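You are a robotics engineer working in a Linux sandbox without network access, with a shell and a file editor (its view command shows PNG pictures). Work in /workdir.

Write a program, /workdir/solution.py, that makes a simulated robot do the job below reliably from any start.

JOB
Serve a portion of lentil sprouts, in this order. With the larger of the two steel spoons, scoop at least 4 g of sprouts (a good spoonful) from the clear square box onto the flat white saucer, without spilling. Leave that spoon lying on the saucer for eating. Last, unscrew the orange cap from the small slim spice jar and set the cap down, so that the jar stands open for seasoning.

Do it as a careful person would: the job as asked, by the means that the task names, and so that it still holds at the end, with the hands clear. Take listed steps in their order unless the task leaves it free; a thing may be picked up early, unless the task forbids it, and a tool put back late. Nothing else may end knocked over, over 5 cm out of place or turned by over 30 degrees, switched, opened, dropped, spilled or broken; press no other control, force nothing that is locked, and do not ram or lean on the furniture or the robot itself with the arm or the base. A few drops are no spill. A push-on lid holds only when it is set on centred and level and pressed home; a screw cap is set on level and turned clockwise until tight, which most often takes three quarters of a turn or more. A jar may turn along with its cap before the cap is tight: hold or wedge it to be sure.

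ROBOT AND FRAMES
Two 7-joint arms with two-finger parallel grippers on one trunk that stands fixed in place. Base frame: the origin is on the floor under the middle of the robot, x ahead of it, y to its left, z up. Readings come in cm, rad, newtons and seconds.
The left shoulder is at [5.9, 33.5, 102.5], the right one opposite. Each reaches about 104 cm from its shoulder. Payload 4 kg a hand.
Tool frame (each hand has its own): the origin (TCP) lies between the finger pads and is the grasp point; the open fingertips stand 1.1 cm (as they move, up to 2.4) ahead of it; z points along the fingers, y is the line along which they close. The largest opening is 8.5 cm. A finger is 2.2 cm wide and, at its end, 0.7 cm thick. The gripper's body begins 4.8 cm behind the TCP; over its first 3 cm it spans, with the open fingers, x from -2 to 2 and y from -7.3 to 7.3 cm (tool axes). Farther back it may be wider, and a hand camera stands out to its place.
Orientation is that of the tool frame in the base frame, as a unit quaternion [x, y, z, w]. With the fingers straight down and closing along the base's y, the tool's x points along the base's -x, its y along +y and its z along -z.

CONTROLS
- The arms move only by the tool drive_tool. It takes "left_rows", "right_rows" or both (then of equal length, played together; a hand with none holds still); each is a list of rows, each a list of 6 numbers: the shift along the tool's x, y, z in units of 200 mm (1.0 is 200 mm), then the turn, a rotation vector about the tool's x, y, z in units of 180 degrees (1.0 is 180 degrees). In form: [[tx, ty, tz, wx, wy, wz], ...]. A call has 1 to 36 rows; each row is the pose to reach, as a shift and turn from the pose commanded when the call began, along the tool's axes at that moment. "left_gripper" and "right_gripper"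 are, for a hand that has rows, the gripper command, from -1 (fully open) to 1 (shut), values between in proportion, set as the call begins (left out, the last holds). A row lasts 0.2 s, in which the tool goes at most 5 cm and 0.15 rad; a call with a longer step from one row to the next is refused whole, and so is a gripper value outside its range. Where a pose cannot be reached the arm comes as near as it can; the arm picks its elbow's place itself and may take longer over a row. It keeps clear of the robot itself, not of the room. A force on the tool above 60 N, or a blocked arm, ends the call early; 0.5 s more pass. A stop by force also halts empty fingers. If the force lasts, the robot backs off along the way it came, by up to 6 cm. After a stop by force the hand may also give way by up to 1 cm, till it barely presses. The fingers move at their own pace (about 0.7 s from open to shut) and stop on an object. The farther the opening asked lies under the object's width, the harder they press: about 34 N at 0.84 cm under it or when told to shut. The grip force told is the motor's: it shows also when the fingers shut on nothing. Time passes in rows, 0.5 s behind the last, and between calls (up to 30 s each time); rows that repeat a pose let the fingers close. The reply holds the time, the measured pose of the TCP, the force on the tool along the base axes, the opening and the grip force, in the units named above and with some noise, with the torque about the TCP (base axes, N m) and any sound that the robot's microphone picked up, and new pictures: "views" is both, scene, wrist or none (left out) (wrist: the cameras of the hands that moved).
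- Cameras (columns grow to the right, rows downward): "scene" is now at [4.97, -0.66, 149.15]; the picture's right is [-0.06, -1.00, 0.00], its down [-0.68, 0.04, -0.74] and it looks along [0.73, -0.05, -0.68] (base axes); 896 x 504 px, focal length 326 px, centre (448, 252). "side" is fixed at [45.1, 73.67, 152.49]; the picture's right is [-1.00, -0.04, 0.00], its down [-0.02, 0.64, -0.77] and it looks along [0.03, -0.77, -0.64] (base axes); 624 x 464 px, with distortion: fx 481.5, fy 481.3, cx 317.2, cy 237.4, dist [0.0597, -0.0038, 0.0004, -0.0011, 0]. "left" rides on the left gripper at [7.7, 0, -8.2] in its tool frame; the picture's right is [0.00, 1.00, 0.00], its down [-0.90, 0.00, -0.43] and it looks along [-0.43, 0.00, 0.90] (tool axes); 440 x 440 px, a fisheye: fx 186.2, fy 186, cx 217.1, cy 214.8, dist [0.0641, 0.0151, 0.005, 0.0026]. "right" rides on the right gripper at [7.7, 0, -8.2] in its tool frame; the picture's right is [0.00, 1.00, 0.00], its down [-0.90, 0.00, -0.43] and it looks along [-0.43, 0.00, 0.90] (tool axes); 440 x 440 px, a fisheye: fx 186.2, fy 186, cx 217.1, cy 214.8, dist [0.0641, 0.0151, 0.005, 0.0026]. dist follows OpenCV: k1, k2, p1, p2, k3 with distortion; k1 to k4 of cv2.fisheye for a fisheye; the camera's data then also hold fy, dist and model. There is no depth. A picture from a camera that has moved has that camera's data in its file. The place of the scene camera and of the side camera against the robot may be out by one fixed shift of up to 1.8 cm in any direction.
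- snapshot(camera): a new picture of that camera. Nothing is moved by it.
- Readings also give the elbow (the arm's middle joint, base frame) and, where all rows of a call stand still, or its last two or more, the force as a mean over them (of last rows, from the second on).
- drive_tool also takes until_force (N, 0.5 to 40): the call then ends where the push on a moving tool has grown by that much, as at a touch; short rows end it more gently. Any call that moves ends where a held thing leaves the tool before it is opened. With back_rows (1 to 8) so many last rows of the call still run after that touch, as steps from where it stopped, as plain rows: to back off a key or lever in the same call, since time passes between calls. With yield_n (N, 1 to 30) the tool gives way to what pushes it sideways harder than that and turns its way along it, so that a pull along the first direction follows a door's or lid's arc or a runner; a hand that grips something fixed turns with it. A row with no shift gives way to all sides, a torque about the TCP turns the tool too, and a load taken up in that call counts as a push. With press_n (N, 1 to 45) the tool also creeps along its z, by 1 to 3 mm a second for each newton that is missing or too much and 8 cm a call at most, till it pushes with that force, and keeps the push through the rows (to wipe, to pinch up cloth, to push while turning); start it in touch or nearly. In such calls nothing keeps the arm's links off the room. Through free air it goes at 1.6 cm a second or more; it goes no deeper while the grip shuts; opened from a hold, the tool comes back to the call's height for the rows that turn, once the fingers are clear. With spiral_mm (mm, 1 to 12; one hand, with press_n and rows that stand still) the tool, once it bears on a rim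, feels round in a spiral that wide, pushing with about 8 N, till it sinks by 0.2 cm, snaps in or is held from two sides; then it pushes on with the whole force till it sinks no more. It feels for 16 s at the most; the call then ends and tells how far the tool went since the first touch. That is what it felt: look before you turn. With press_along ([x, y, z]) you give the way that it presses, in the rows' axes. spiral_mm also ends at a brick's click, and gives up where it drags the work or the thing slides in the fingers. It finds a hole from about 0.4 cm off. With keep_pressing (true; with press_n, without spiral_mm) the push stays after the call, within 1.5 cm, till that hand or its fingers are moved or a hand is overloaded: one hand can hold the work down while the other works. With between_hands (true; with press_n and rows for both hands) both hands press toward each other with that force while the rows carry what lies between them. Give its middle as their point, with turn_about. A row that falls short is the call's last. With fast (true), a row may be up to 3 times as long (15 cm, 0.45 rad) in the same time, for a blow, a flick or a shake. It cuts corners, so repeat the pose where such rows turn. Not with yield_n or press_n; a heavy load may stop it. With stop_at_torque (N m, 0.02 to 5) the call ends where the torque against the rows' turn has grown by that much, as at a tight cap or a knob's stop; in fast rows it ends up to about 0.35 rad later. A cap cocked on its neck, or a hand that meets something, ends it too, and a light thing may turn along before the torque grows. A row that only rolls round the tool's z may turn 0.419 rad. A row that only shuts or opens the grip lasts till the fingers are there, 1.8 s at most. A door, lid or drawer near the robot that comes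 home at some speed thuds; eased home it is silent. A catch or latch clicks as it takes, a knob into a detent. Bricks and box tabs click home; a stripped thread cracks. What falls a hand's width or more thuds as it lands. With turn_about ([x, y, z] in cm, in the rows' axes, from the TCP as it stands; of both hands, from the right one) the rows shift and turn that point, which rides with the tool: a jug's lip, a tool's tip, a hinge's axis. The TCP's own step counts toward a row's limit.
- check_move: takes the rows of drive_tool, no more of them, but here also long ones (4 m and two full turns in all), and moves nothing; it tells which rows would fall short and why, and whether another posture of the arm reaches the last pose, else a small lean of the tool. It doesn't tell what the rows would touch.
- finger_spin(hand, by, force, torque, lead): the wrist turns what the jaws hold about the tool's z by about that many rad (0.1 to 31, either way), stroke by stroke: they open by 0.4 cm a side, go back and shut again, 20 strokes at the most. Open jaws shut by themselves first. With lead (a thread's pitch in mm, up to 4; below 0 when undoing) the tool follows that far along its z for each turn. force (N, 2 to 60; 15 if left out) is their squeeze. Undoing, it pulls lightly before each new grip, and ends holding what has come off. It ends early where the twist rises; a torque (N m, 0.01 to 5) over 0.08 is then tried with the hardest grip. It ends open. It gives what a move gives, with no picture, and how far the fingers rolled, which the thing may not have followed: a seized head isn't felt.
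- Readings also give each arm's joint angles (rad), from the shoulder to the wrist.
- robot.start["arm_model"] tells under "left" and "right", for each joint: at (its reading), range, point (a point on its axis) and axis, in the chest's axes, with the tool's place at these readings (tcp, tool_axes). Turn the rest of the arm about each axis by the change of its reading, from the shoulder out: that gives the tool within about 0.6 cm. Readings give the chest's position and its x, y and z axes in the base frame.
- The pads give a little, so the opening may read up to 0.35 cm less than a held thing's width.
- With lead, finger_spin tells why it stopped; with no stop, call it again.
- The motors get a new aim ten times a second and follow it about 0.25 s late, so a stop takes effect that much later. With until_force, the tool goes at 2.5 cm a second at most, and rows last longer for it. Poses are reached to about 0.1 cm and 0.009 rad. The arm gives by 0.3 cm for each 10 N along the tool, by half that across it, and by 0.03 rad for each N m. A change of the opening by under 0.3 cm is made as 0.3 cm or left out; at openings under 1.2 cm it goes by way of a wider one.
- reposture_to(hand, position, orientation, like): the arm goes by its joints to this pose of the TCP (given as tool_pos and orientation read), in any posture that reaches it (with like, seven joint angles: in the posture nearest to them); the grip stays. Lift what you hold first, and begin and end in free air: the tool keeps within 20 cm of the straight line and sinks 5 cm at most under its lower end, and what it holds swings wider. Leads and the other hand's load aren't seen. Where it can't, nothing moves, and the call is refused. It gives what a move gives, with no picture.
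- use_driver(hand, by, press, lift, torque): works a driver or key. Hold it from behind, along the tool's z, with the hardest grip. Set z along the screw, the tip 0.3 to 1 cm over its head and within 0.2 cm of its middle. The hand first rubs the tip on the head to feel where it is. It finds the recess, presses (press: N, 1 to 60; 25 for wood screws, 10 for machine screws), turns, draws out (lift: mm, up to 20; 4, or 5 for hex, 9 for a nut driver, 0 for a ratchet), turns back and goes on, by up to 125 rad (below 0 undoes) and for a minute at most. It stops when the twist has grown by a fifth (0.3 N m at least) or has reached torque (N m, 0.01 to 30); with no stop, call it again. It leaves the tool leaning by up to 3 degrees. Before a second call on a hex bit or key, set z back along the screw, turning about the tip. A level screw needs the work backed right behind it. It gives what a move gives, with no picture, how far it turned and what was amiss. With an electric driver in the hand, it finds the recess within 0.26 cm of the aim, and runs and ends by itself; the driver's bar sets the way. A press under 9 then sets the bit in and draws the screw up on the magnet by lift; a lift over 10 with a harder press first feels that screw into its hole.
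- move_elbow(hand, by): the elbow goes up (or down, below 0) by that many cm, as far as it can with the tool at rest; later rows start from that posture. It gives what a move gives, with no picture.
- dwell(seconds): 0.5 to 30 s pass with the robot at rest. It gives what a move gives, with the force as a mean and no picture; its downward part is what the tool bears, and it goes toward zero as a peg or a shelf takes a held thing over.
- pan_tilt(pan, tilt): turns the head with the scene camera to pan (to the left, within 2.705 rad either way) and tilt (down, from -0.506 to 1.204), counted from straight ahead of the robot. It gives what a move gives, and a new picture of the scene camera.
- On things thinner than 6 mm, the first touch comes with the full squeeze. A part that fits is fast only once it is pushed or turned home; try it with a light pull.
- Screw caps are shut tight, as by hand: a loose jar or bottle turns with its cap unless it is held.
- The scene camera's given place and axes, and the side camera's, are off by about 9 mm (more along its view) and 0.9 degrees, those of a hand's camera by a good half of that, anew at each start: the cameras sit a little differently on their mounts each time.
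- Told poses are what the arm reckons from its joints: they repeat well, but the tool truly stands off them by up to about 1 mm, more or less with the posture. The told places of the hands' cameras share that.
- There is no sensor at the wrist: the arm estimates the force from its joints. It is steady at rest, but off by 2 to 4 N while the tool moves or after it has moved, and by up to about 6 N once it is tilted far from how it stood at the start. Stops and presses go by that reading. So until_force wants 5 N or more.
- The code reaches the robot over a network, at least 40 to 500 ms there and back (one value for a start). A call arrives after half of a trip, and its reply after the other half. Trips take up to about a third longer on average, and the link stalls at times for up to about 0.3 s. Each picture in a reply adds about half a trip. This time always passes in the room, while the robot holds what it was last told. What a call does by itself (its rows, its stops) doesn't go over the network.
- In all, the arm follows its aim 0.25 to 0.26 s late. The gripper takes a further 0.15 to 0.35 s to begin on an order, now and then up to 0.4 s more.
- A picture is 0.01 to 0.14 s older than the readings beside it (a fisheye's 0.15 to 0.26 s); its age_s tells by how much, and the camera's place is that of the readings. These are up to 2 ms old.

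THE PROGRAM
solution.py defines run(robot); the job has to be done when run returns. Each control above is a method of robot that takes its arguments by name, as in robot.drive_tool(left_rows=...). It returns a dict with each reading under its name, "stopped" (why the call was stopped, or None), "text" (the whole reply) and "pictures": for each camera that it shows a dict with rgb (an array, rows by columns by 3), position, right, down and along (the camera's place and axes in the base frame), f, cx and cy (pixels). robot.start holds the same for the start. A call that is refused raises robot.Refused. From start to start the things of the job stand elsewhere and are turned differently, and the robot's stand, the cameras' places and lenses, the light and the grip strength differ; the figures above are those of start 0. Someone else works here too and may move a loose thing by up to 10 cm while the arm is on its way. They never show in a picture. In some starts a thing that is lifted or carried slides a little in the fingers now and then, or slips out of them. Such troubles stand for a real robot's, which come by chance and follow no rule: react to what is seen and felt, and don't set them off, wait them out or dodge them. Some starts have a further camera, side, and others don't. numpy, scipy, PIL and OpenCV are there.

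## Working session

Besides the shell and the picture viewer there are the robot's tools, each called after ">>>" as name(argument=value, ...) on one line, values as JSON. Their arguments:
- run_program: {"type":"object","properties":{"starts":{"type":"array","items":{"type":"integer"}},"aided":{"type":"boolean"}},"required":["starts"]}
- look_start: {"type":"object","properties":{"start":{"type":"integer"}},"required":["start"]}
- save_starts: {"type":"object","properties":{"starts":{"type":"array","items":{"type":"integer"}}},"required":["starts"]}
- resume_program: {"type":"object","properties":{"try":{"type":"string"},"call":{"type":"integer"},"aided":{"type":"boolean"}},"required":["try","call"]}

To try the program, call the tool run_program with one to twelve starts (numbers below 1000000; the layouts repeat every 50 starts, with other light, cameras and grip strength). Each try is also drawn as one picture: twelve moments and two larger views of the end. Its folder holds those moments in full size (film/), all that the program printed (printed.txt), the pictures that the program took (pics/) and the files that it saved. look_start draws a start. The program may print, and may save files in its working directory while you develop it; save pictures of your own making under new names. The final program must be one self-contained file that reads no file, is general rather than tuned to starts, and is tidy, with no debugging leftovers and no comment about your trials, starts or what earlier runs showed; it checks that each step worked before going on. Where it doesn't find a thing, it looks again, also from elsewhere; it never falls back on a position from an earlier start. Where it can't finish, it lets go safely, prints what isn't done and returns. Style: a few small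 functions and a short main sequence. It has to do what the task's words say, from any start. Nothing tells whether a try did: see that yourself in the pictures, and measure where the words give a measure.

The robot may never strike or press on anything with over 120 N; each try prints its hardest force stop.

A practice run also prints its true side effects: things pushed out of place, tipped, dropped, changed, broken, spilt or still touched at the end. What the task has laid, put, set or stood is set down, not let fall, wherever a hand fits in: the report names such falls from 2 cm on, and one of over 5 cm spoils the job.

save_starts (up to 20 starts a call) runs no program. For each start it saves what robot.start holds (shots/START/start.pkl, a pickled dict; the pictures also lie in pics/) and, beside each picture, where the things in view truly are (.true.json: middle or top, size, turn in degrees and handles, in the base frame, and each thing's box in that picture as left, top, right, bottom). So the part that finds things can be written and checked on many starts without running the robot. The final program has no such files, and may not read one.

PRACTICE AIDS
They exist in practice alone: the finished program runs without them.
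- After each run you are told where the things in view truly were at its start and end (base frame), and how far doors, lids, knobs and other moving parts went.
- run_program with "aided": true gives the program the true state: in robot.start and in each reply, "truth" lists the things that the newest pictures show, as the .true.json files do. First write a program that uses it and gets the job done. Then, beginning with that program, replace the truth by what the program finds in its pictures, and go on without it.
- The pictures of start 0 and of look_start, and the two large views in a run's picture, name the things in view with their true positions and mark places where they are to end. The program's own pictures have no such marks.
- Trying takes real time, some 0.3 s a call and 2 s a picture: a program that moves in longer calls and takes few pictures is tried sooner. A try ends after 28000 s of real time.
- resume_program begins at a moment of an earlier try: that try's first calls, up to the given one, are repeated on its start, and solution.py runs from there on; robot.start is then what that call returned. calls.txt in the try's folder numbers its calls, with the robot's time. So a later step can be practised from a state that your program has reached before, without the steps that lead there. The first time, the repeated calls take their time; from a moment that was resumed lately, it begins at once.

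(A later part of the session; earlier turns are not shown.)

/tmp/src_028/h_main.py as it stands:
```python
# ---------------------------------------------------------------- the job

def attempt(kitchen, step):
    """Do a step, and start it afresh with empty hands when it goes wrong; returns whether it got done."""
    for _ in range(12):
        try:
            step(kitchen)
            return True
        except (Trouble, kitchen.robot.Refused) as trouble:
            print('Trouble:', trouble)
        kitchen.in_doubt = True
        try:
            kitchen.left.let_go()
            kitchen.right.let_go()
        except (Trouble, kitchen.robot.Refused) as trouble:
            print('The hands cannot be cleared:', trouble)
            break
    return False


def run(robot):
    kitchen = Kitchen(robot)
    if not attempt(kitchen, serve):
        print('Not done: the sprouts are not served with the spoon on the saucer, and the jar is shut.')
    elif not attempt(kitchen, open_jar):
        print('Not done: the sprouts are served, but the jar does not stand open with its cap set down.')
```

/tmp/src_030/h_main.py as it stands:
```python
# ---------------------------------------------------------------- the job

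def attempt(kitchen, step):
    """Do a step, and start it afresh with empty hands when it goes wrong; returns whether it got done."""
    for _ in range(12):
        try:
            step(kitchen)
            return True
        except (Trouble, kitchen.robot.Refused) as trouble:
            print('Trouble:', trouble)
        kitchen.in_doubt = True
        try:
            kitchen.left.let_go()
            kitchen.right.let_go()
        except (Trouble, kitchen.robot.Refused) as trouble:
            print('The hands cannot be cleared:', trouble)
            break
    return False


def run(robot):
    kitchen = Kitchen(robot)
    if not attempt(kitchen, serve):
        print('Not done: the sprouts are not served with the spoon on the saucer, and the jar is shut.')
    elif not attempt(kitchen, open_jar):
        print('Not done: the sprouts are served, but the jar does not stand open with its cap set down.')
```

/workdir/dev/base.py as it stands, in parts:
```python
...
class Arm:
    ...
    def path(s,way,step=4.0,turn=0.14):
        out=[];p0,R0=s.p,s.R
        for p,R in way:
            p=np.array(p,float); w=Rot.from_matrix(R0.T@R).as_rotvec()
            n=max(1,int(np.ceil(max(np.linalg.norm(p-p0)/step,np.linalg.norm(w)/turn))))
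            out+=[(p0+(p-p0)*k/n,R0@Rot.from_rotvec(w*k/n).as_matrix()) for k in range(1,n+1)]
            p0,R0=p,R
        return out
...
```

```bash
cd /workdir; ls runs | tail -15; ls runs/043_start45; cat runs/043_start45/printed.txt; cat runs/043_start46/printed.txt; wc -l solution.py; cmp solution.py dev/final_a.py
```

```text
041_start283
041_start373
041_start423
041_start473
042_start260
043_start40
043_start41
043_start42
043_start43
043_start44
043_start45
043_start46
043_start47
043_start48
043_start49
calls.txt
film
film.png
pics
printed.txt
solution.py
Trouble: the left hand was stopped: stopped in row 14 (right hand): the arm was blocked (upper arm on something outside); the commanded pose is now the measured one
Trouble: the right hand has lost what it held
Trouble: the hand finds no way to the spoon
Trouble: the hand finds no way to the spoon
Trouble: the hand finds no way to the spoon
1215 solution.py
```

View /workdir/runs/043_start46/film.png

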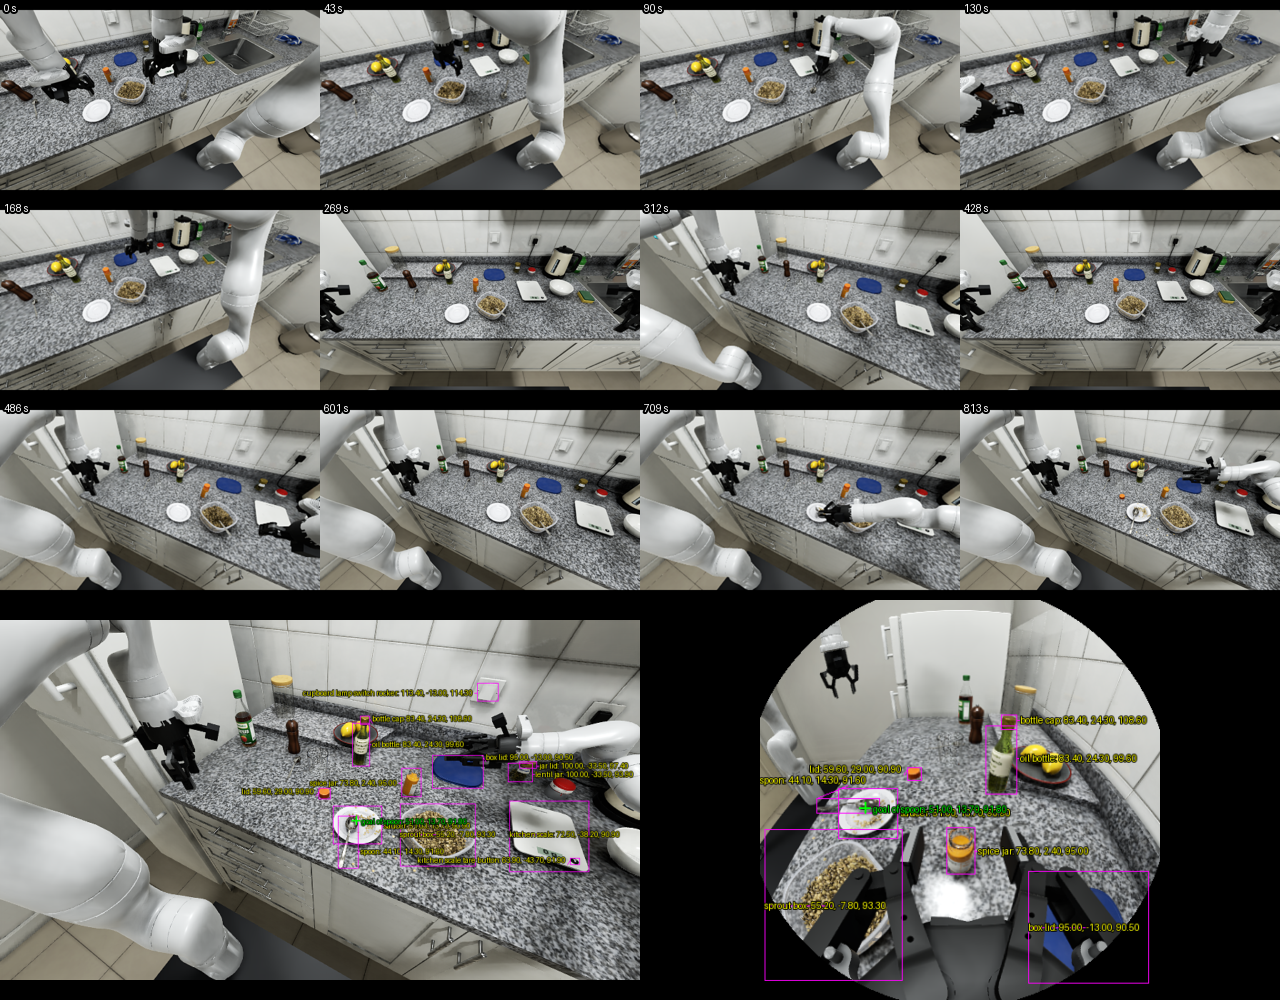

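```bash
cd /workdir; cut -c1-220 runs/043_start46/calls.txt | head -150; ls runs/043_start46/pics | wc -l
```

```text
1 4.2 s drive_tool
2 8.5 s drive_tool
3 10.5 s drive_tool
4 11.7 s dwell
5 11.8 s snapshot
6 15.6 s drive_tool
7 16.7 s dwell
8 16.9 s snapshot
9 20.1 s drive_tool
10 21.2 s dwell
11 21.4 s snapshot
12 24.5 s drive_tool
13 25.7 s dwell
14 25.8 s snapshot
15 30.3 s drive_tool
16 32.3 s drive_tool
17 33.5 s dwell
18 33.6 s snapshot
19 37.4 s drive_tool
20 38.5 s dwell
21 38.6 s snapshot
22 41.8 s drive_tool
23 43.0 s dwell
24 43.1 s snapshot
25 46.3 s drive_tool
26 47.4 s dwell
27 47.6 s snapshot
28 72.1 s check_move
29 77.8 s drive_tool
30 77.9 s snapshot
31 79.7 s drive_tool
32 79.8 s snapshot
33 82.4 s drive_tool
34 82.6 s check_move
35 83.8 s drive_tool
36 84.0 s snapshot
37 85.8 s drive_tool
38 85.9 s snapshot
39 87.4 s drive_tool
40 89.6 s drive_tool
41 90.7 s drive_tool
42 92.5 s drive_tool
43 94.0 s drive_tool
44 95.8 s drive_tool
45 97.7 s drive_tool
46 97.8 s check_move
47 102.5 s drive_tool
48 102.6 s snapshot
49 104.5 s drive_tool
50 104.7 s snapshot
51 106.0 s drive_tool
52 106.2 s snapshot
53 108.1 s drive_tool
54 109.5 s drive_tool
55 110.7 s dwell
56 112.0 s drive_tool
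57 113.0 s drive_tool
58 114.1 s dwell
59 115.8 s drive_tool
60 117.2 s drive_tool
61 120.7 s drive_tool
62 121.7 s drive_tool
63 122.8 s drive_tool
64 124.8 s drive_tool
65 126.0 s dwell
66 126.1 s snapshot
67 129.8 s drive_tool
68 131.0 s dwell
69 131.1 s snapshot
70 134.4 s drive_tool
71 135.5 s dwell
72 135.7 s snapshot
73 138.8 s drive_tool
74 140.0 s dwell
75 140.1 s snapshot
76 144.3 s drive_tool
77 150.7 s reposture_to
78 151.8 s dwell
79 153.8 s drive_tool
80 155.0 s dwell
81 155.1 s snapshot
82 158.9 s drive_tool
83 160.0 s dwell
84 160.2 s snapshot
85 163.3 s drive_tool
86 164.5 s dwell
87 164.6 s snapshot
88 167.8 s drive_tool
89 168.9 s dwell
90 169.1 s snapshot
91 194.8 s drive_tool
92 198.1 s drive_tool
93 200.2 s drive_tool
94 201.3 s dwell
95 201.4 s snapshot
96 205.2 s drive_tool
97 206.4 s dwell
98 206.5 s snapshot
99 209.7 s drive_tool
100 210.8 s dwell
101 210.9 s snapshot
102 214.1 s drive_tool
103 215.2 s dwell
104 215.4 s snapshot
105 219.7 s drive_tool
106 221.7 s drive_tool
107 222.9 s dwell
108 223.0 s snapshot
109 226.8 s drive_tool
110 227.9 s dwell
111 228.1 s snapshot
112 231.7 s drive_tool
113 232.9 s dwell
114 233.0 s snapshot
115 236.2 s drive_tool
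116 237.3 s dwell
117 237.5 s snapshot
118 258.9 s drive_tool
119 266.3 s reposture_to
120 267.4 s dwell
121 268.9 s pan_tilt
122 272.9 s pan_tilt
123 277.2 s pan_tilt
124 282.3 s dwell
125 283.5 s drive_tool
126 284.6 s drive_tool
127 285.7 s dwell
128 287.0 s drive_tool
129 288.0 s drive_tool
130 289.1 s drive_tool
131 290.1 s drive_tool
132 292.3 s drive_tool
133 293.5 s dwell
134 293.6 s snapshot
135 297.4 s drive_tool
136 298.5 s dwell
137 298.7 s snapshot
138 301.9 s drive_tool
139 303.0 s dwell
140 303.2 s snapshot
141 306.3 s drive_tool
142 307.5 s dwell
143 307.6 s snapshot
144 311.9 s drive_tool
145 318.1 s reposture_to
146 319.2 s dwell
147 321.3 s drive_tool
148 322.4 s dwell
149 322.5 s snapshot
150 326.3 s drive_tool
204
```

```bash
cd /workdir; ls runs/043_start46/pics | grep png | tr '\n' ' '; ls dev; cat > /tmp/mont.py <<'E'
import sys,cv2,numpy as np,os
out=sys.argv[1]; cols=int(sys.argv[2]); fs=sys.argv[3:]
ims=[]
for f in fs:
    im=cv2.imread(f); h,w=im.shape[:2]; s=440/max(h,w) if w>h else 440/h
    im=cv2.resize(im,None,fx=s,fy=s); c=np.zeros((440,440,3),np.uint8); c[:im.shape[0],:im.shape[1]]=im[:440,:440]
    cv2.putText(c,os.path.basename(os.path.dirname(os.path.dirname(f)))[-8:]+' '+os.path.basename(f)[:-4],(4,16),0,0.5,(0,255,255),1); ims.append(c)
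while len(ims)%cols: ims.append(np.zeros((440,440,3),np.uint8))
cv2.imwrite(out,np.vstack([np.hstack(ims[i:i+cols]) for i in range(0,len(ims),cols)]))
E
```

```text
000_left.png 000_right.png 000_scene.png 000_side.png 006_left.png 010_left.png 014_left.png 017_left.png 022_right.png 026_right.png 030_right.png 033_right.png 038_right.png 040_right.png 045_right.png 047_right.png 060_right.png 062_right.png 064_right.png 081_left.png 085_left.png 088_left.png 092_left.png 099_right.png 103_right.png 106_right.png 110_right.png 116_left.png 120_left.png 123_left.png 126_left.png 131_right.png 134_right.png 138_right.png 141_right.png 146_scene.png 147_scene.png 148_scene.png 160_left.png 163_left.png 166_left.png 169_left.png 176_right.png 179_right.png 183_right.png 186_right.png 192_left.png 195_left.png 198_left.png 202_left.png 206_right.png 209_right.png 212_right.png 216_right.png 219_scene.png 220_scene.png 221_scene.png 232_left.png 235_left.png 239_left.png 242_left.png 248_right.png 252_right.png 255_right.png 258_right.png 266_left.png 269_left.png 272_left.png 276_left.png 280_right.png 283_right.png 286_right.png 289_right.png 292_scene.png 293_scene.png 294_scene.png 305_left.png 308_left.png 311_left.png 314_left.png 321_right.png 324_right.png 327_right.png 330_right.png 339_right.png 341_right.png 343_right.png 352_right.png 355_right.png 357_right.png 358_right.png 364_right.png 368_right.png 370_right.png 371_right.png 378_right.png 382_right.png 384_right.png 386_right.png 393_right.png 418_left.png 427_right.png NOTES.md
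base.py
build.sh
drop.py
e1.py
e2.py
e3.py
e4.py
e5.py
e6.py
e7.py
ed.py
env.py
final_a.py
flip.py
force_drag.py
lg.sh
lint.py
mk_set.py
rel_a.py
rel_b.py
rel_c.py
rep.sh
show.py
t_34.py
t_bare.py
t_baremap.py
t_box.py
t_cal.py
t_col.py
t_cover.py
t_dip.py
t_flip.py
t_flip2.py
t_full.py
t_full_h.py
t_hand.py
t_heap.py
t_heap2.py
t_inbox.py
t_inbox2.py
t_inv.py
t_j2.py
t_jar.py
t_jarplan.py
t_look.py
t_low.py
t_map.py
t_mock.py
t_nudge.py
t_onsaucer.py
t_pitch.py
t_pitch_h.py
t_plan.py
t_pre.py
t_pre2.py
t_rel.py
t_roll.py
t_scene.py
t_seq.py
t_show.py
t_slide.py
t_sp.py
t_stray.py
t_sv.py
t_sv2.py
t_sv3.py
t_sv4.py
t_tea.py
t_tint.py
t_tint2.py
t_tint3.py
t_tint4.py
t_tint5.py
t_view.py
t_width.py
tr.py
unflip.py
util.py
wrap.py
```

```bash
cd /workdir; cat src/h_main.py src/f_spoon.py
```

```text
# ---------------------------------------------------------------- the job

def works(kitchen, step):
    try:
        step(kitchen)
    except (Trouble, kitchen.robot.Refused) as trouble:
        print('Trouble:', trouble)
        return False
    return True


def clear_hands(kitchen):
    kitchen.in_doubt = True
    kitchen.left.let_go()
    kitchen.right.let_go()


def attempt(kitchen, step):
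    """Do a step, and start it afresh with empty hands when it goes wrong; returns whether it got done."""
    for _ in range(12):
        if works(kitchen, step):
            return True
        if not any(works(kitchen, clear_hands) for _ in range(3)):
            break
    return False


def run(robot):
    kitchen = Kitchen(robot)
    if not attempt(kitchen, serve):
        print('Not done: the sprouts are not served with the spoon on the saucer, and the jar is shut.')
    elif not attempt(kitchen, open_jar):
        print('Not done: the sprouts are served, but the jar does not stand open with its cap set down.')
# ---------------------------------------------------------------- the spoon

SPOON_LINE = np.outer(np.linspace(-16, 3, 20), [1, 0, 0]) + UP
SPOON_OPENING = 2.8
PINCH = np.array([-0.9, 0, 1.7])    # where the pads hold the handle, in the tool frame
SAUCER_SWINGS = (-30, -20, -40, -10, -50, 0, -65, 15)       # degrees between the spoon and the arm's way outward
HEAP_LEFT, BOWL_LEFT = -2.0, 2.1    # of the saucer's middle
PORTION = 4.5                       # grams, with a margin over the 4 that are asked for
GRAMS_PER_CM2 = 0.5                 # of sprouts that lie thinly spread; a heap weighs more


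class NoGrasp(Trouble):
    """The fingers can't get round the spoon where it lies."""


def spoon_grasp(back, lean, roll=0.0):
    """A tool pose in the spoon's frame, with the fingertips astride the handle and just off the counter."""
    axes = turned(0.0, roll=roll) @ hand(0.0, lean)
    corner = 1.1 * abs(axes[2, 0]) + (SPOON_OPENING / 2 + 0.7) * abs(axes[2, 1])
    return Pose(np.array([-back, 0, 0.85]) - axes[:, 2] * (2.3 - (corner - 0.77) / axes[2, 2]), axes)


def spoon_press(back, lean, heading):
    """A tool pose in the spoon's frame with the fingertips' lowest part under the middle of the handle."""
    axes = hand(heading, lean)
    return Pose([-back, 0, 0.1] - axes @ [-1.1 * np.sign(lean), 0, 2.3], axes)


WORKING_GRASPS = [spoon_grasp(back, lean) for back in (10.0, 9.0) for lean in (0.5, 0.6, 0.42)]
MOVING_GRASPS = [spoon_grasp(back, lean, roll) for roll in (0.0, 0.2, -0.2, 0.3, -0.3)
                 for lean in (0.25, 0.0, 0.5, -0.25, 0.7) for back in (8.5, 10.5, 7.0, 12.0)]
LEANING_GRASPS = [spoon_grasp(back, lean) for back in (10.0, 11.0, 12.0, 13.0) for lean in (0.5, 0.35, 0.2)]
PRESSES = [spoon_press(back, lean, heading) for back in (8.5, 11.0, 6.5) for lean in (0.0, -0.25, -0.5, 0.25)
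           for heading in deg(range(0, 360, 30))]


def grasp_stages(grasp):
    return [grasp.moved(height * UP) for height in (9, 2.5, 0)]


def can_grasp(kitchen, spoon, grasp):
    tool = spoon @ grasp
    points = tool.carry(hand_points(SPOON_OPENING))
    return (kitchen.right.at_ease(tool) and kitchen.right.at_ease(tool.moved(9 * UP))
            and points[:, 2].min() > TOP - 0.3 and kitchen.room(points) > 0)


def handier_places(kitchen):
    """Free places at which the spoon could be taken up for work, the nearest and most open first."""
    arm, spoon = kitchen.right, kitchen.where[SPOON]
    ground, found = kitchen.free_ground(spoon.carry(SPOON_LINE), 3), []
    for bowl in grid((58, -24), (12, 20), 4.0, 0.0).reshape(-1, 3):
        for swing in deg([0, 25, -25, 50, -50, 70, -70]):
            place = Pose(bowl, turned(arm.outward(bowl) + swing))
            line = place.carry(SPOON_LINE)
            space = min(ground(line).min(), kitchen.room(line) - 5)
            if space > 0.5 and can_grasp(kitchen, place, WORKING_GRASPS[0]):
                way = apart(line[10], spoon.carry(SPOON_LINE)[10])
                found.append((0.15 * way + abs(swing) - min(space, 4), len(found), place))
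    return [place for _, _, place in sorted(found)]


def plan_spoon_grasp(kitchen):
    """A grasp to work with; failing that, another grasp and a place to move the spoon to first."""
    arm, spoon = kitchen.right, kitchen.where[SPOON]
    for grasp in WORKING_GRASPS:
        if can_grasp(kitchen, spoon, grasp) and arm.reaches([spoon @ stage for stage in grasp_stages(grasp)]):
            return grasp_stages(grasp)[:2], (grasp, None)
    places = handier_places(kitchen)
    for grasp in (grasp for grasp in MOVING_GRASPS if can_grasp(kitchen, spoon, grasp)):
        over = grasp_stages(grasp)[0]
        for place in itertools.islice((place for place in places if can_grasp(kitchen, place, grasp)), 2):
            if arm.reaches([spoon @ over, spoon @ grasp, spoon @ over, place @ over, place @ grasp]):
                return grasp_stages(grasp)[:2], (grasp, place)
    raise NoGrasp('the hand finds no way to take the spoon')


def plan_drag(kitchen):
    """Where the shut fingertips can press on the handle, and a shift that brings the spoon into the open."""
    arm, spoon, points = kitchen.right, kitchen.where[SPOON], hand_points(-1.0)
    line = spoon.carry(SPOON_LINE)
    ground = kitchen.free_ground(line, 3)
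    away = max(ring(6.0, 24), key=lambda by: min(kitchen.room(line + by), 2 * ground(line + by).min() + 2)
               + 2 * any(can_grasp(kitchen, spoon.moved(by), grasp) for grasp in MOVING_GRASPS))

    def merit(press):
        """Room for the hand, a camera that stands on the open side, and fingertips that lie flat."""
        tool = spoon @ press.moved(UP)
        return min(kitchen.room(tool.carry(points)), 1.0) + 0.05 * tool.axes[:, 0] @ away - 8 * (1 + tool.axes[2, 2])
    for press in sorted(PRESSES, key=merit, reverse=True):
        tools = [spoon @ stage for stage in grasp_stages(press)] + [(spoon @ press).moved(away)]
        if merit(press) > -1.8 and all(map(arm.at_ease, tools)) and arm.reaches(tools):
            return grasp_stages(press)[:2], (press, away)
    raise Trouble('the hand finds no way to the spoon')


def press_handle(arm, tool):
    """Press the shut fingertips lightly on the handle, which lays it level."""
    arm.go(tool.moved(2.5 * UP), tool.moved(2.5 * UP), opening=0.0)
    arm.go(tool.moved(0.45 * UP), step=0.3, touch=7)


def drag_spoon(kitchen):
    arm = kitchen.right
    press, away = kitchen.approach(arm, SPOON, lambda: plan_drag(kitchen), 0.0)
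    press_handle(arm, kitchen.where[SPOON] @ press)
    arm.shift(away, step=0.5, press=8, exact=False)
    arm.rise(11)
    kitchen.where[SPOON] = kitchen.where[SPOON].moved(away)


def reach_leaning_spoon(kitchen):
    """Bring the fingers astride the handle where it sticks out of the box."""
    arm = kitchen.right
    for grasp in LEANING_GRASPS:
        over, near, tool = (kitchen.where[SPOON] @ stage for stage in grasp_stages(grasp))
        if kitchen.room(tool.carry(hand_points(1.0))) > 0 and arm.reaches([over, tool]):
            arm.go(over, near, step=3.0, opening=SPOON_OPENING)
            arm.go(tool, step=0.4, touch=6)
            return None
    raise Trouble('the hand finds no way to the spoon in the box')


def reach_spoon(kitchen):
    """Bring the fingers astride the handle; returns a place if the spoon has to be moved there first."""
    arm = kitchen.right
    if kitchen.where[SPOON].place[2] > TOP + 0.5:
        return reach_leaning_spoon(kitchen)
    grasp, place = kitchen.approach(arm, SPOON, lambda: plan_spoon_grasp(kitchen), SPOON_OPENING)
    tool = kitchen.where[SPOON] @ grasp
    press_handle(arm, tool)
    arm.go(tool.moved(2 * UP))
    arm.go(arm.pose, arm.pose, opening=SPOON_OPENING)
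    arm.go(tool, step=0.7)
    return place


def carry_height(kitchen, grasp, goal):
    """How high the spoon has to be carried on its way to a goal."""
    arm = kitchen.right
    points = np.vstack([hand_points(1.0), grasp.inverse().carry(SPOON_LINE)])
    tools = [arm.pose_of(aim).moved(3 * UP) for aim in arm.route([goal], 2.0, 0.15)]
    return 3 if all(kitchen.room(tool.carry(points)) > 2.5 for tool in tools) else 9


def take_spoon(kitchen):
    """Pick the spoon up for work; returns how far the fingers lean toward its bowl."""
    arm = kitchen.right
    for _ in range(5):
        try:
            place = reach_spoon(kitchen)
        except NoGrasp:
            drag_spoon(kitchen)
            continue
        grasp = kitchen.where[SPOON].inverse() @ arm.pose
        arm.grip(0.65, 1.5)
        if place is None:
            arm.rest = 12, arm.pose
            arm.shift((TOP + 9 - kitchen.where[SPOON].place[2]) * UP, step=2.0)
            return np.arcsin(grasp.axes[0, 2])
        arm.rest = carry_height(kitchen, grasp, place @ grasp), place @ grasp
        arm.put_down()
        arm.rise(11)
        kitchen.where[SPOON] = place
    raise Trouble('the spoon cannot be brought to lie handily')


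def held_spoon(arm, lean):
    """The tool's pose in the frame of the spoon that it holds. The handle tapers, so the opening tells where."""
    along, axes = 1.6 - 11.7 * arm.width, hand(0.0, lean)
    return Pose([along, 0, handle_height(along)] - axes @ PINCH, axes)


def seen_spoon(arm, lean):
    """The same, with the lean that the hand's camera shows: the spoon may dip in the fingers."""
    view = arm.view()
    tint, (points, normals) = steel_on_china(view), spoon_outline(view.place)

    def match(grasp):
        spoon = arm.pose @ grasp.inverse()
        return np.nansum(contrast(view, tint, spoon.carry(points), normals @ spoon.axes.T, 0.35))
    return max((held_spoon(arm, lean + dip) for dip in np.arange(-0.16, 0.5, 0.02)), key=match)


def bowl_path(grasp, heading, steps):
    """Tool poses that put the bowl at (ahead, left, height) from a middle, with a pitch and roll in degrees."""
    return [Pose(turned(heading) @ step[:3], turned(heading, *deg(step[3:]))) @ grasp for step in np.array(steps)]


def plan_bowl_path(kitchen, shape, grasp, options):
    """The first of some (swing, steps) that the arm can go through at a thing, as tool poses in its frame."""
    arm, thing = kitchen.right, kitchen.where[shape]
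    points = np.vstack([hand_points(arm.width), grasp.inverse().carry(SPOON_LINE)])
    for strict in (True, False):
        for swing, steps in options:
            path = bowl_path(grasp, arm.outward(thing.place) + deg(swing), steps)
            tools = [thing @ pose for pose in path]
            swept = np.vstack([tool.carry(points) for tool in tools])
            clear = kitchen.room(swept, shape) > 0.7 and swept[:, 2].min() > TOP
            if clear and strict == all(map(arm.at_ease, tools)) and arm.reaches(tools):
                return path
    raise Trouble(f'the spoon cannot be worked at the {shape.name}')


def scoop(kitchen, grasp):
    """Slide the bowl into the sprouts, bring it up full, and rock it so that loose ones fall back."""
    def steps(pitch):
        return [(0, 0, 10, 10, 0), (-3.5, 0, 8.5, pitch, 0), (-3.5, 0, 4.8, pitch, 0), (0, 0, 2, min(pitch, 38), 0),
                (3, 0, 1.5, 26, 0), (3, 0, 4, 14, 0), (2, 0, 7.5, 0, 0),
                (2, 0, 7.5, 3, 12), (2, 0, 7.5, 3, -12), (2, 0, 10.3, -10, 0)]

    def plan():
        path = plan_bowl_path(kitchen, BOX, grasp, [(swing, steps(pitch)) for pitch in (42, 36, 30)
                                                    for swing in (0, -20, 20, -40, 40, -60)])
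        return path[:3], path[3:]
    stroke = kitchen.approach(kitchen.right, BOX, plan)
    kitchen.right.go(*[kitchen.where[BOX] @ pose for pose in stroke], step=0.6, turn=0.05, at_once=6)


def bowl_is_full(arm, grasp):
    view, spoon = arm.view(), arm.pose @ grasp.inverse()
    inside = np.vstack([ring(size, 16) * [1.5, 1, 0] for size in (0.4, 0.8, 1.2)]) + 1.4 * UP
    return np.nanmean(view.sample(view.warm, spoon.carry(inside)) > 0.27) > 0.3


def turn_over(kitchen):
    """Pass the spoon to the left hand, which takes it from its other side and lays it down."""
    giver, taker, grasp, axes = kitchen.right, kitchen.left, spoon_grasp(7.0, 0.5), hand(0.0, 0.5)
    place = next((place for place in handier_places(kitchen) if taker.at_ease(place @ grasp.moved(18 * UP))), None)
    if place is None:
        raise Trouble('there is no place to turn the spoon over at')
    giving = Pose(at((52, -20), 18), turned(0.0, roll=deg(90))) @ Pose(-axes @ PINCH, axes)
    taking = Pose(at((55.5, -20), 18), turned(0.0, roll=-deg(90))) @ Pose(-axes @ (0.6 * PINCH), axes)
    giver.rise(19)
    giver.go(giving, step=2.0, turn=0.1)
    back = -6 * taking.axes[:, 2]
    taker.go(taking.moved(2 * back + 6 * UP), taking.moved(back), opening=SPOON_OPENING)
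    taker.go(taking, step=1.0)
    taker.grip(0.55, 1.5)
    taker.rest = 12, place @ grasp
    giver.release()
    giver.shift(-8 * giving.axes[:, 2], step=1.5)
    giver.park()
    taker.put_down()
    kitchen.where[SPOON] = place


def fill_spoon(kitchen, lean):
    """Scoop until the bowl is seen to be full. One that stays empty is upside down."""
    arm = kitchen.right
    for _ in range(2):
        scoop(kitchen, held_spoon(arm, lean))
        if bowl_is_full(arm, held_spoon(arm, lean)):
            return
    turn_over(kitchen)
    raise Trouble('the spoon was upside down, and has to be taken up again')


def path_at_saucer(kitchen, lean, steps):
    """Take the bowl through the first two steps; returns tool poses for the rest, to suit how the spoon sits then."""
    def plan(grasp):
        return plan_bowl_path(kitchen, SAUCER, grasp, [(swing, steps) for swing in SAUCER_SWINGS])
    arm = kitchen.right
    kitchen.approach(arm, SAUCER, lambda: (plan(held_spoon(arm, lean))[:2], None))
    return [kitchen.where[SAUCER] @ pose for pose in plan(seen_spoon(arm, lean))[2:]]


def covered(kitchen, left, by):
    """How many cm2 of the saucer are covered, within 4 cm of a place to the hand's left of its middle."""
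    view = kitchen.right.view()
    middle = kitchen.where[SAUCER].place + left * unit(kitchen.right.pose.heading + np.pi / 2)
    points = grid(middle, (4, 4), 0.1, 0.9)
    points = points[np.linalg.norm((points - middle)[..., :2], axis=2) < 4]
    return np.sum(view.sample(by(view).astype(np.float32), points) > 0.5) * 0.1 ** 2


def pour(kitchen, lean):
    """Tip the bowl out just over the saucer, and see how much lies there then."""
    steps = [(0, 0, 10.3, -10, 0), (0, 0, 5.3, -6, 0), (0, -0.2, 3.6, 0, 0), (-0.8, 0, 3.2, 22, 42),
             (-1.2, 0.2, 3.4, 30, 55), (-1.2, 0.6, 3.8, 35, 70), (-1.2, 1.1, 5, 35, 70), (1.5, 4.5, 6, 5, 0)]
    arm, path = kitchen.right, path_at_saucer(kitchen, lean, steps)
    arm.go(*path[:2], step=1.0, turn=0.07)
    arm.go(*path[2:-1], step=0.5, turn=0.04)
    arm.go(path[-1], step=1.5, turn=0.1)
    kitchen.served = GRAMS_PER_CM2 * covered(kitchen, HEAP_LEFT, lambda view: view.warm > 0.27)
    arm.rise(14)


def lay_spoon(kitchen, lean):
    """Rest the bowl on the flat beside the sprouts and the handle on the rim, with the fingertips outside it."""
    arm = kitchen.right
    ahead = np.clip(-held_spoon(arm, lean).carry(PINCH)[0] - 9.3, 0, 0.9)
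    steps = [(ahead, BOWL_LEFT, height, 3.5, 0) for height in (7, 5, 2.5, 0.72)]
    near, down = path_at_saucer(kitchen, lean, steps)
    arm.go(near, step=1.0, turn=0.07)
    arm.go(down, step=0.3, touch=6)
    arm.release(1.4)
    arm.shift(4 * UP, step=1.0, exact=False)
    arm.shift(6 * UP, exact=False)
    if covered(kitchen, BOWL_LEFT, lambda view: (view.warm < 0.27) & (view.pale < 0.85)) < 4:
        raise Trouble('the spoon is not seen on the saucer')


def serve(kitchen):
    """Put a portion on the saucer and lay the spoon beside it."""
    kitchen.survey([BOX, SAUCER, JAR, SPOON])
    lean = take_spoon(kitchen)
    for spoonful in itertools.count():
        if kitchen.served >= PORTION:
            break
        if spoonful == 4:
            raise Trouble('too few sprouts reach the saucer')
        fill_spoon(kitchen, lean)
        pour(kitchen, lean)
    lay_spoon(kitchen, lean)
```

```bash
cd /workdir/runs/043_start46/pics; python3 /tmp/mont.py /tmp/m1.png 4 047_right.png 060_right.png 062_right.png 064_right.png 106_right.png 110_right.png 339_right.png 343_right.png
```

```text
(no output)
```

View /tmp/m1.png

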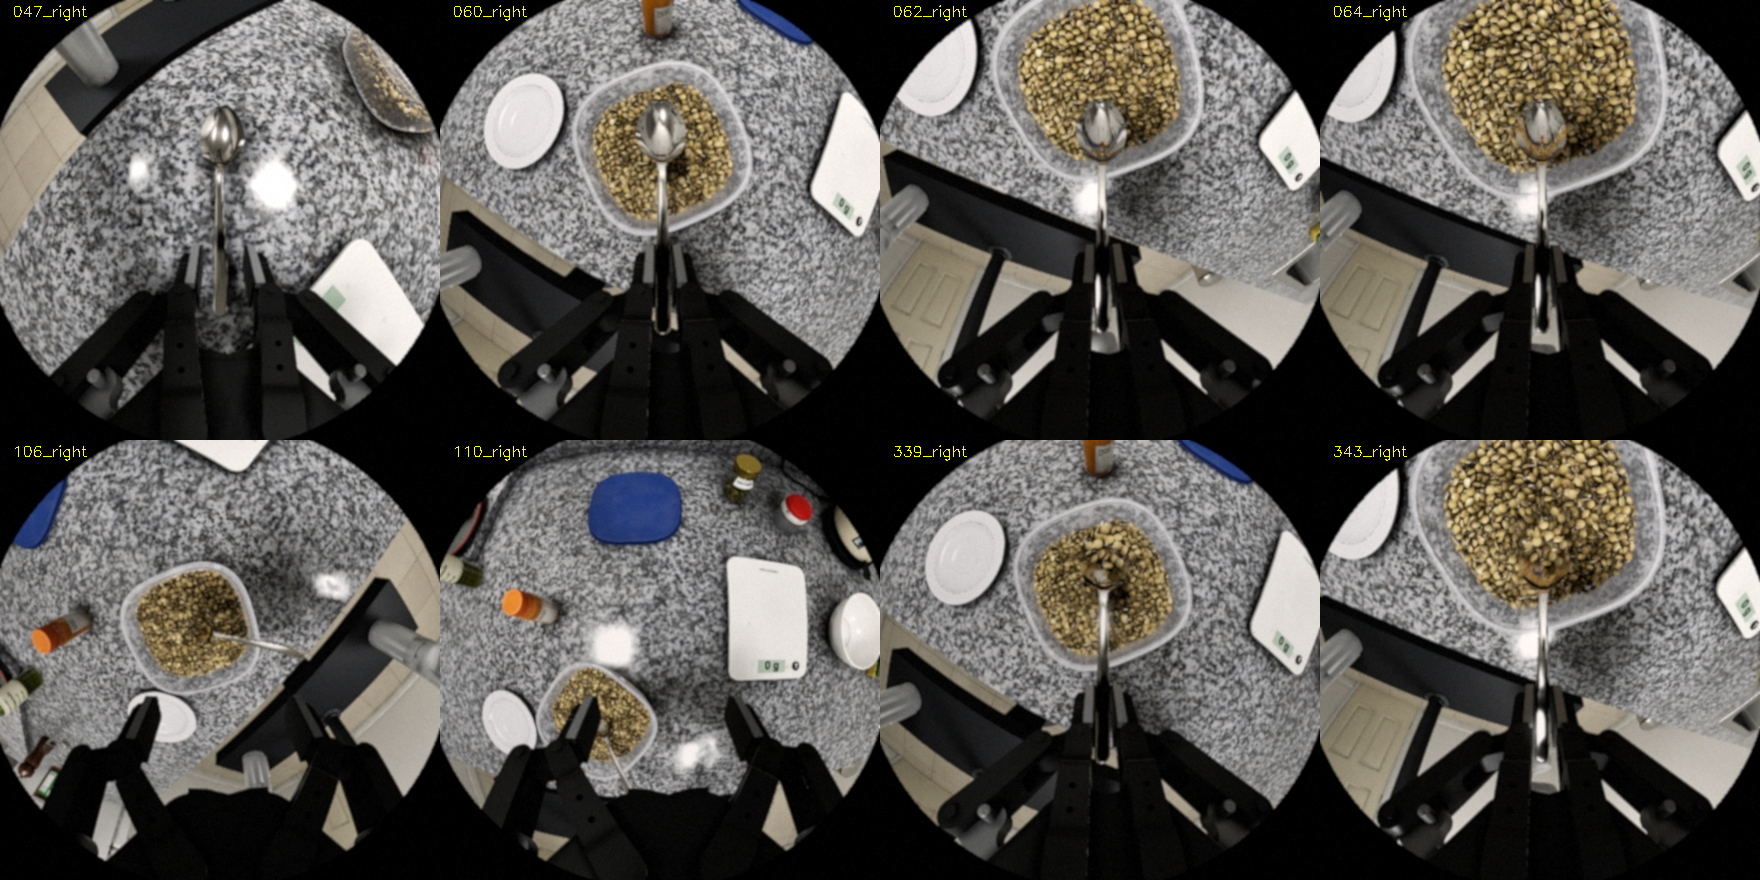

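```bash
cd /workdir; for s in 40 41 42 43 44 45 46 47 48 49; do d=runs/043_start$s/pics; echo $s $(ls $d | grep png | tail -6 | tr '\n' ' '); done; ls runs/043_start40/film; cat src/g_jar.py
```

```text
40 123_right.png 125_right.png 127_right.png 135_right.png 162_left.png 172_right.png
41 109_right.png 111_right.png 113_right.png 121_right.png 148_left.png 159_right.png
42 105_right.png 107_right.png 109_right.png 117_right.png 145_left.png 155_right.png
43 103_right.png 105_right.png 107_right.png 111_right.png 138_left.png 145_right.png
44 123_right.png 125_right.png 128_right.png 138_right.png 165_left.png 176_right.png
45 188_right.png 190_right.png 192_right.png 200_right.png 227_left.png 237_right.png
46 382_right.png 384_right.png 386_right.png 393_right.png 418_left.png 427_right.png
47 169_right.png 172_right.png 174_right.png 181_right.png 207_left.png 217_right.png
48 102_right.png 104_right.png 106_right.png 114_right.png 141_left.png 152_right.png
49 102_right.png 104_right.png 106_right.png 110_right.png 138_left.png 145_right.png
00_0s.png
01_20s.png
02_36s.png
03_76s.png
04_96s.png
05_107s.png
06_128s.png
07_143s.png
08_172s.png
09_205s.png
10_229s.png
11_258s.png
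# ---------------------------------------------------------------- the jar

JAR_OPENING = 6.0
STROKE = deg(40)                # of the hand on the cap, to each side of the holding hand's heading


def jar_stages(heading):
    """Tool poses in the jar's frame that lead to a hold on its body from the side."""
    return [Pose(height * UP - back * unit(heading), hand(heading, deg(72)))
            for back, height in ((8, 13), (4.5, 7), (0.8, 4.3))]


def plan_jar_grasp(kitchen):
    """The stages that take the jar with the most room to spare."""
    arm, jar, points, found = kitchen.right, kitchen.where[JAR], hand_points(JAR_OPENING), []
    for swing in deg(range(-80, 100, 4)):
        stages = jar_stages(arm.outward(jar.place) + swing)
        tools = [jar @ stage for stage in stages]
        room = kitchen.room(np.vstack([tool.carry(points) for tool in tools[1:]]), JAR)
        if room > -1.5:
            cost = 0.8 * abs(swing - 0.7) - min(room, 2.0) + 1.5 * (not all(map(arm.at_ease, tools)))
            found.append((cost, swing, stages, tools))
    for _, _, stages, tools in sorted(found):
        if arm.reaches(tools):
            return stages, None
    raise Trouble('the hand finds no way to take the jar')


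def take_jar(kitchen):
    """Close the right hand on the jar; returns the jar's pose, which is given the hand's heading."""
    arm = kitchen.right
    arm.rise(16)
    kitchen.approach(arm, JAR, lambda: plan_jar_grasp(kitchen), JAR_OPENING, slack=0.7)
    arm.grip(4.0, 4.7)
    return Pose(kitchen.where[JAR].place, turned(arm.pose.heading))


def jar_way(kitchen, grasp, start, goal, ground):
    """A height to carry the jar at, and the poses that it goes through: the lowest way that is free, bowed or not."""
    points, parts, line = grasp.carry(hand_points(4.3)), np.linspace(0, 1, 12), goal.place - start.place
    headings = start.heading + parts * wrap(goal.heading - start.heading)
    aside = np.outer(np.sin(np.pi * parts), np.cross(line, UP) / max(np.linalg.norm(line), 10))
    straight = start.place + np.outer(parts, line)
    for height, bow in itertools.product((1, 2, 3, 5, 7), (0, 2, -2, 4, -4, 6, -6)):
        places = straight + bow * aside
        if ground(np.vstack([places, places + 4.5 * np.sign(bow) * aside])).min() > 3:
            way = list(map(Pose, places, map(turned, headings)))
            rooms = [kitchen.room(jar.carry(points) + height * UP, JAR) for jar in way]
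            if min(rooms) > min(rooms[0], rooms[-1], 1.0) - 0.3:
                return height, way
    return 11, list(map(Pose, straight, map(turned, headings)))


def work_place(kitchen, grasp, jar, ground):
    """A pose for the jar in the open, near its own place, at which both hands can work."""
    holder, turner, points, found = kitchen.right, kitchen.left, hand_points(4.3), []
    spots = grid(jar.place, (24, 32), 2.0, 0.0).reshape(-1, 3)
    for spot, space in zip(spots, ground(spots)):
        if space > 5 and turner.at_ease(Pose(spot + 14 * UP, hand(1.2))):
            for turn in deg(range(-40, 61, 10)):
                place = Pose(spot, turned(jar.heading + turn))
                tool = place @ grasp
                if deg(30) < tool.heading < deg(100) and holder.at_ease(tool):
                    room = min(kitchen.room(tool.carry(points), JAR), 2)
                    if room > 0:
                        cost = 0.15 * apart(spot, jar.place) + 0.5 * abs(turn) - 0.5 * min(space, 9) - room
                        found.append((cost, len(found), place))
    found = [(cost + jar_way(kitchen, grasp, jar, place, ground)[0], k, place) for cost, k, place in sorted(found)[:30]]
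    for _, _, place in sorted(found):
        if holder.reaches([place @ grasp]):
            return place
    raise Trouble('there is no free place to open the jar at')


def cap_place(kitchen, grasp, way_back, ground):
    """The tool's pose for setting the cap down near the jar, clear of the hand that holds it and of its way back."""
    arm, points, found = kitchen.left, hand_points(5.5), []
    holder = np.vstack([grasp.carry(hand_points(JAR_OPENING))] + [ring(2.2, 8) + height * UP for height in (0, 5, 10)])
    holding = KDTree(way_back[0].carry(holder))
    passing = KDTree(np.vstack([jar.carry(holder[holder[:, 2] < 6])[:, :2] for jar in way_back]))
    spots = grid(way_back[0].place, (24, 24), 2.0, 0.0).reshape(-1, 3)
    spaces = np.minimum(ground(spots), passing.query(spots[:, :2])[0])
    for (spot, space), heading in itertools.product(zip(spots, spaces), deg([60, 90, 120])):
        tool = Pose(spot + 2.3 * UP, hand(heading))
        if space > 3.5 and kitchen.room(spot[None], JAR) > 3.5 and arm.at_ease(tool.moved(11 * UP)):
            swept = np.vstack([tool.carry(points) + height * UP for height in (0, 5, 11)])
            if kitchen.room(swept, JAR) > 1.5 and holding.query(swept, distance_upper_bound=3)[0].min() >= 3:
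                covered = np.mean(ground(swept[swept[:, 2] < TOP + 10]) < 1)
                cost = 0.3 * apart(spot, way_back[0].place) + 0.1 * spot[0] + 10 * covered - min(space, 5)
                found.append((cost, len(found), tool))
    for _, _, tool in sorted(found)[:20]:
        if arm.reaches([tool.moved(11 * UP), tool]):
            return tool
    raise Trouble('there is no free spot for the cap')


def jar_in_hand(arm, grasp):
    """The pose of the jar as the hand that holds it sees it."""
    jar, rated = fit(arm.view(), JAR, arm.pose @ grasp.inverse(), [0.8, 0.8, 0.8, 0, 0, 0])
    if rated < JAR.need:
        raise Trouble('the cap is not seen in front of the hand that holds the jar')
    return jar


def unscrew(turner, jar):
    """Turn the cap of the jar that one hand holds, stroke by stroke, until it lifts off."""
    first, last = (hand(jar.heading + swing) for swing in (-STROKE, STROKE))
    place = jar.place + 10.8 * UP
    turner.go(Pose(place + [-5, 9, 6], first), Pose(place + 3.2 * UP, first), step=3.0, opening=6.0)
    for stroke in range(12):
        turner.go(Pose(place, first), step=1.5, turn=0.4 if stroke else 0.14)
        turner.grip(3.5, 4.15)
        place = place + 0.07 * UP
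        turner.go(Pose(place, last), turn=0.25 if stroke else 0.1)
        if stroke >= 3:
            if not turner.shift(2.2 * UP, step=0.25, touch=10):
                return
            turner.go(Pose(place, last))
        turner.release(1.5)
    raise Trouble('the cap does not come off')


def cap_is_down(kitchen):
    """Whether the cap is seen to lie on the counter."""
    views = kitchen.sweep(kitchen.left)
    kitchen.left.park()
    return (patches(views, orange, 1.0, 1.2) & kitchen.bare & ~around([kitchen.jar_home.place], 4)).any()


def open_jar(kitchen):
    """Stand the jar where both hands reach it, unscrew the cap, set it down and put the jar back."""
    holder, turner = kitchen.right, kitchen.left
    if kitchen.cap_is_off and cap_is_down(kitchen):
        return
    if kitchen.in_doubt:
        kitchen.survey([BOX, SAUCER, JAR])
    jar = take_jar(kitchen)
    home = kitchen.jar_home = kitchen.jar_home or jar
    grasp, ground = jar.inverse() @ holder.pose, kitchen.free_ground([home.place, jar.place], 6.5)
    place = work_place(kitchen, grasp, jar, ground)
    height_there, way_there = jar_way(kitchen, grasp, jar, place, ground)
    height_back, way_back = jar_way(kitchen, grasp, place, home, ground)
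    spot = cap_place(kitchen, grasp, way_back, ground)
    holder.set_down(height_there, *[pose @ grasp for pose in way_there])
    jar = jar_in_hand(holder, grasp)
    holder.rest = height_back, *[pose @ grasp for pose in way_back]
    unscrew(turner, jar)
    kitchen.cap_is_off, turner.rest = True, (11, spot)
    turner.put_down()
    turner.confirm('cap', at(spot.place, 1.8))
    turner.park()
    holder.put_down()
    holder.go(home @ jar_stages(0.0)[0], step=2.0, exact=False)
    holder.confirm('jar', at(home.place, 6.3))
    holder.rise(20)
```

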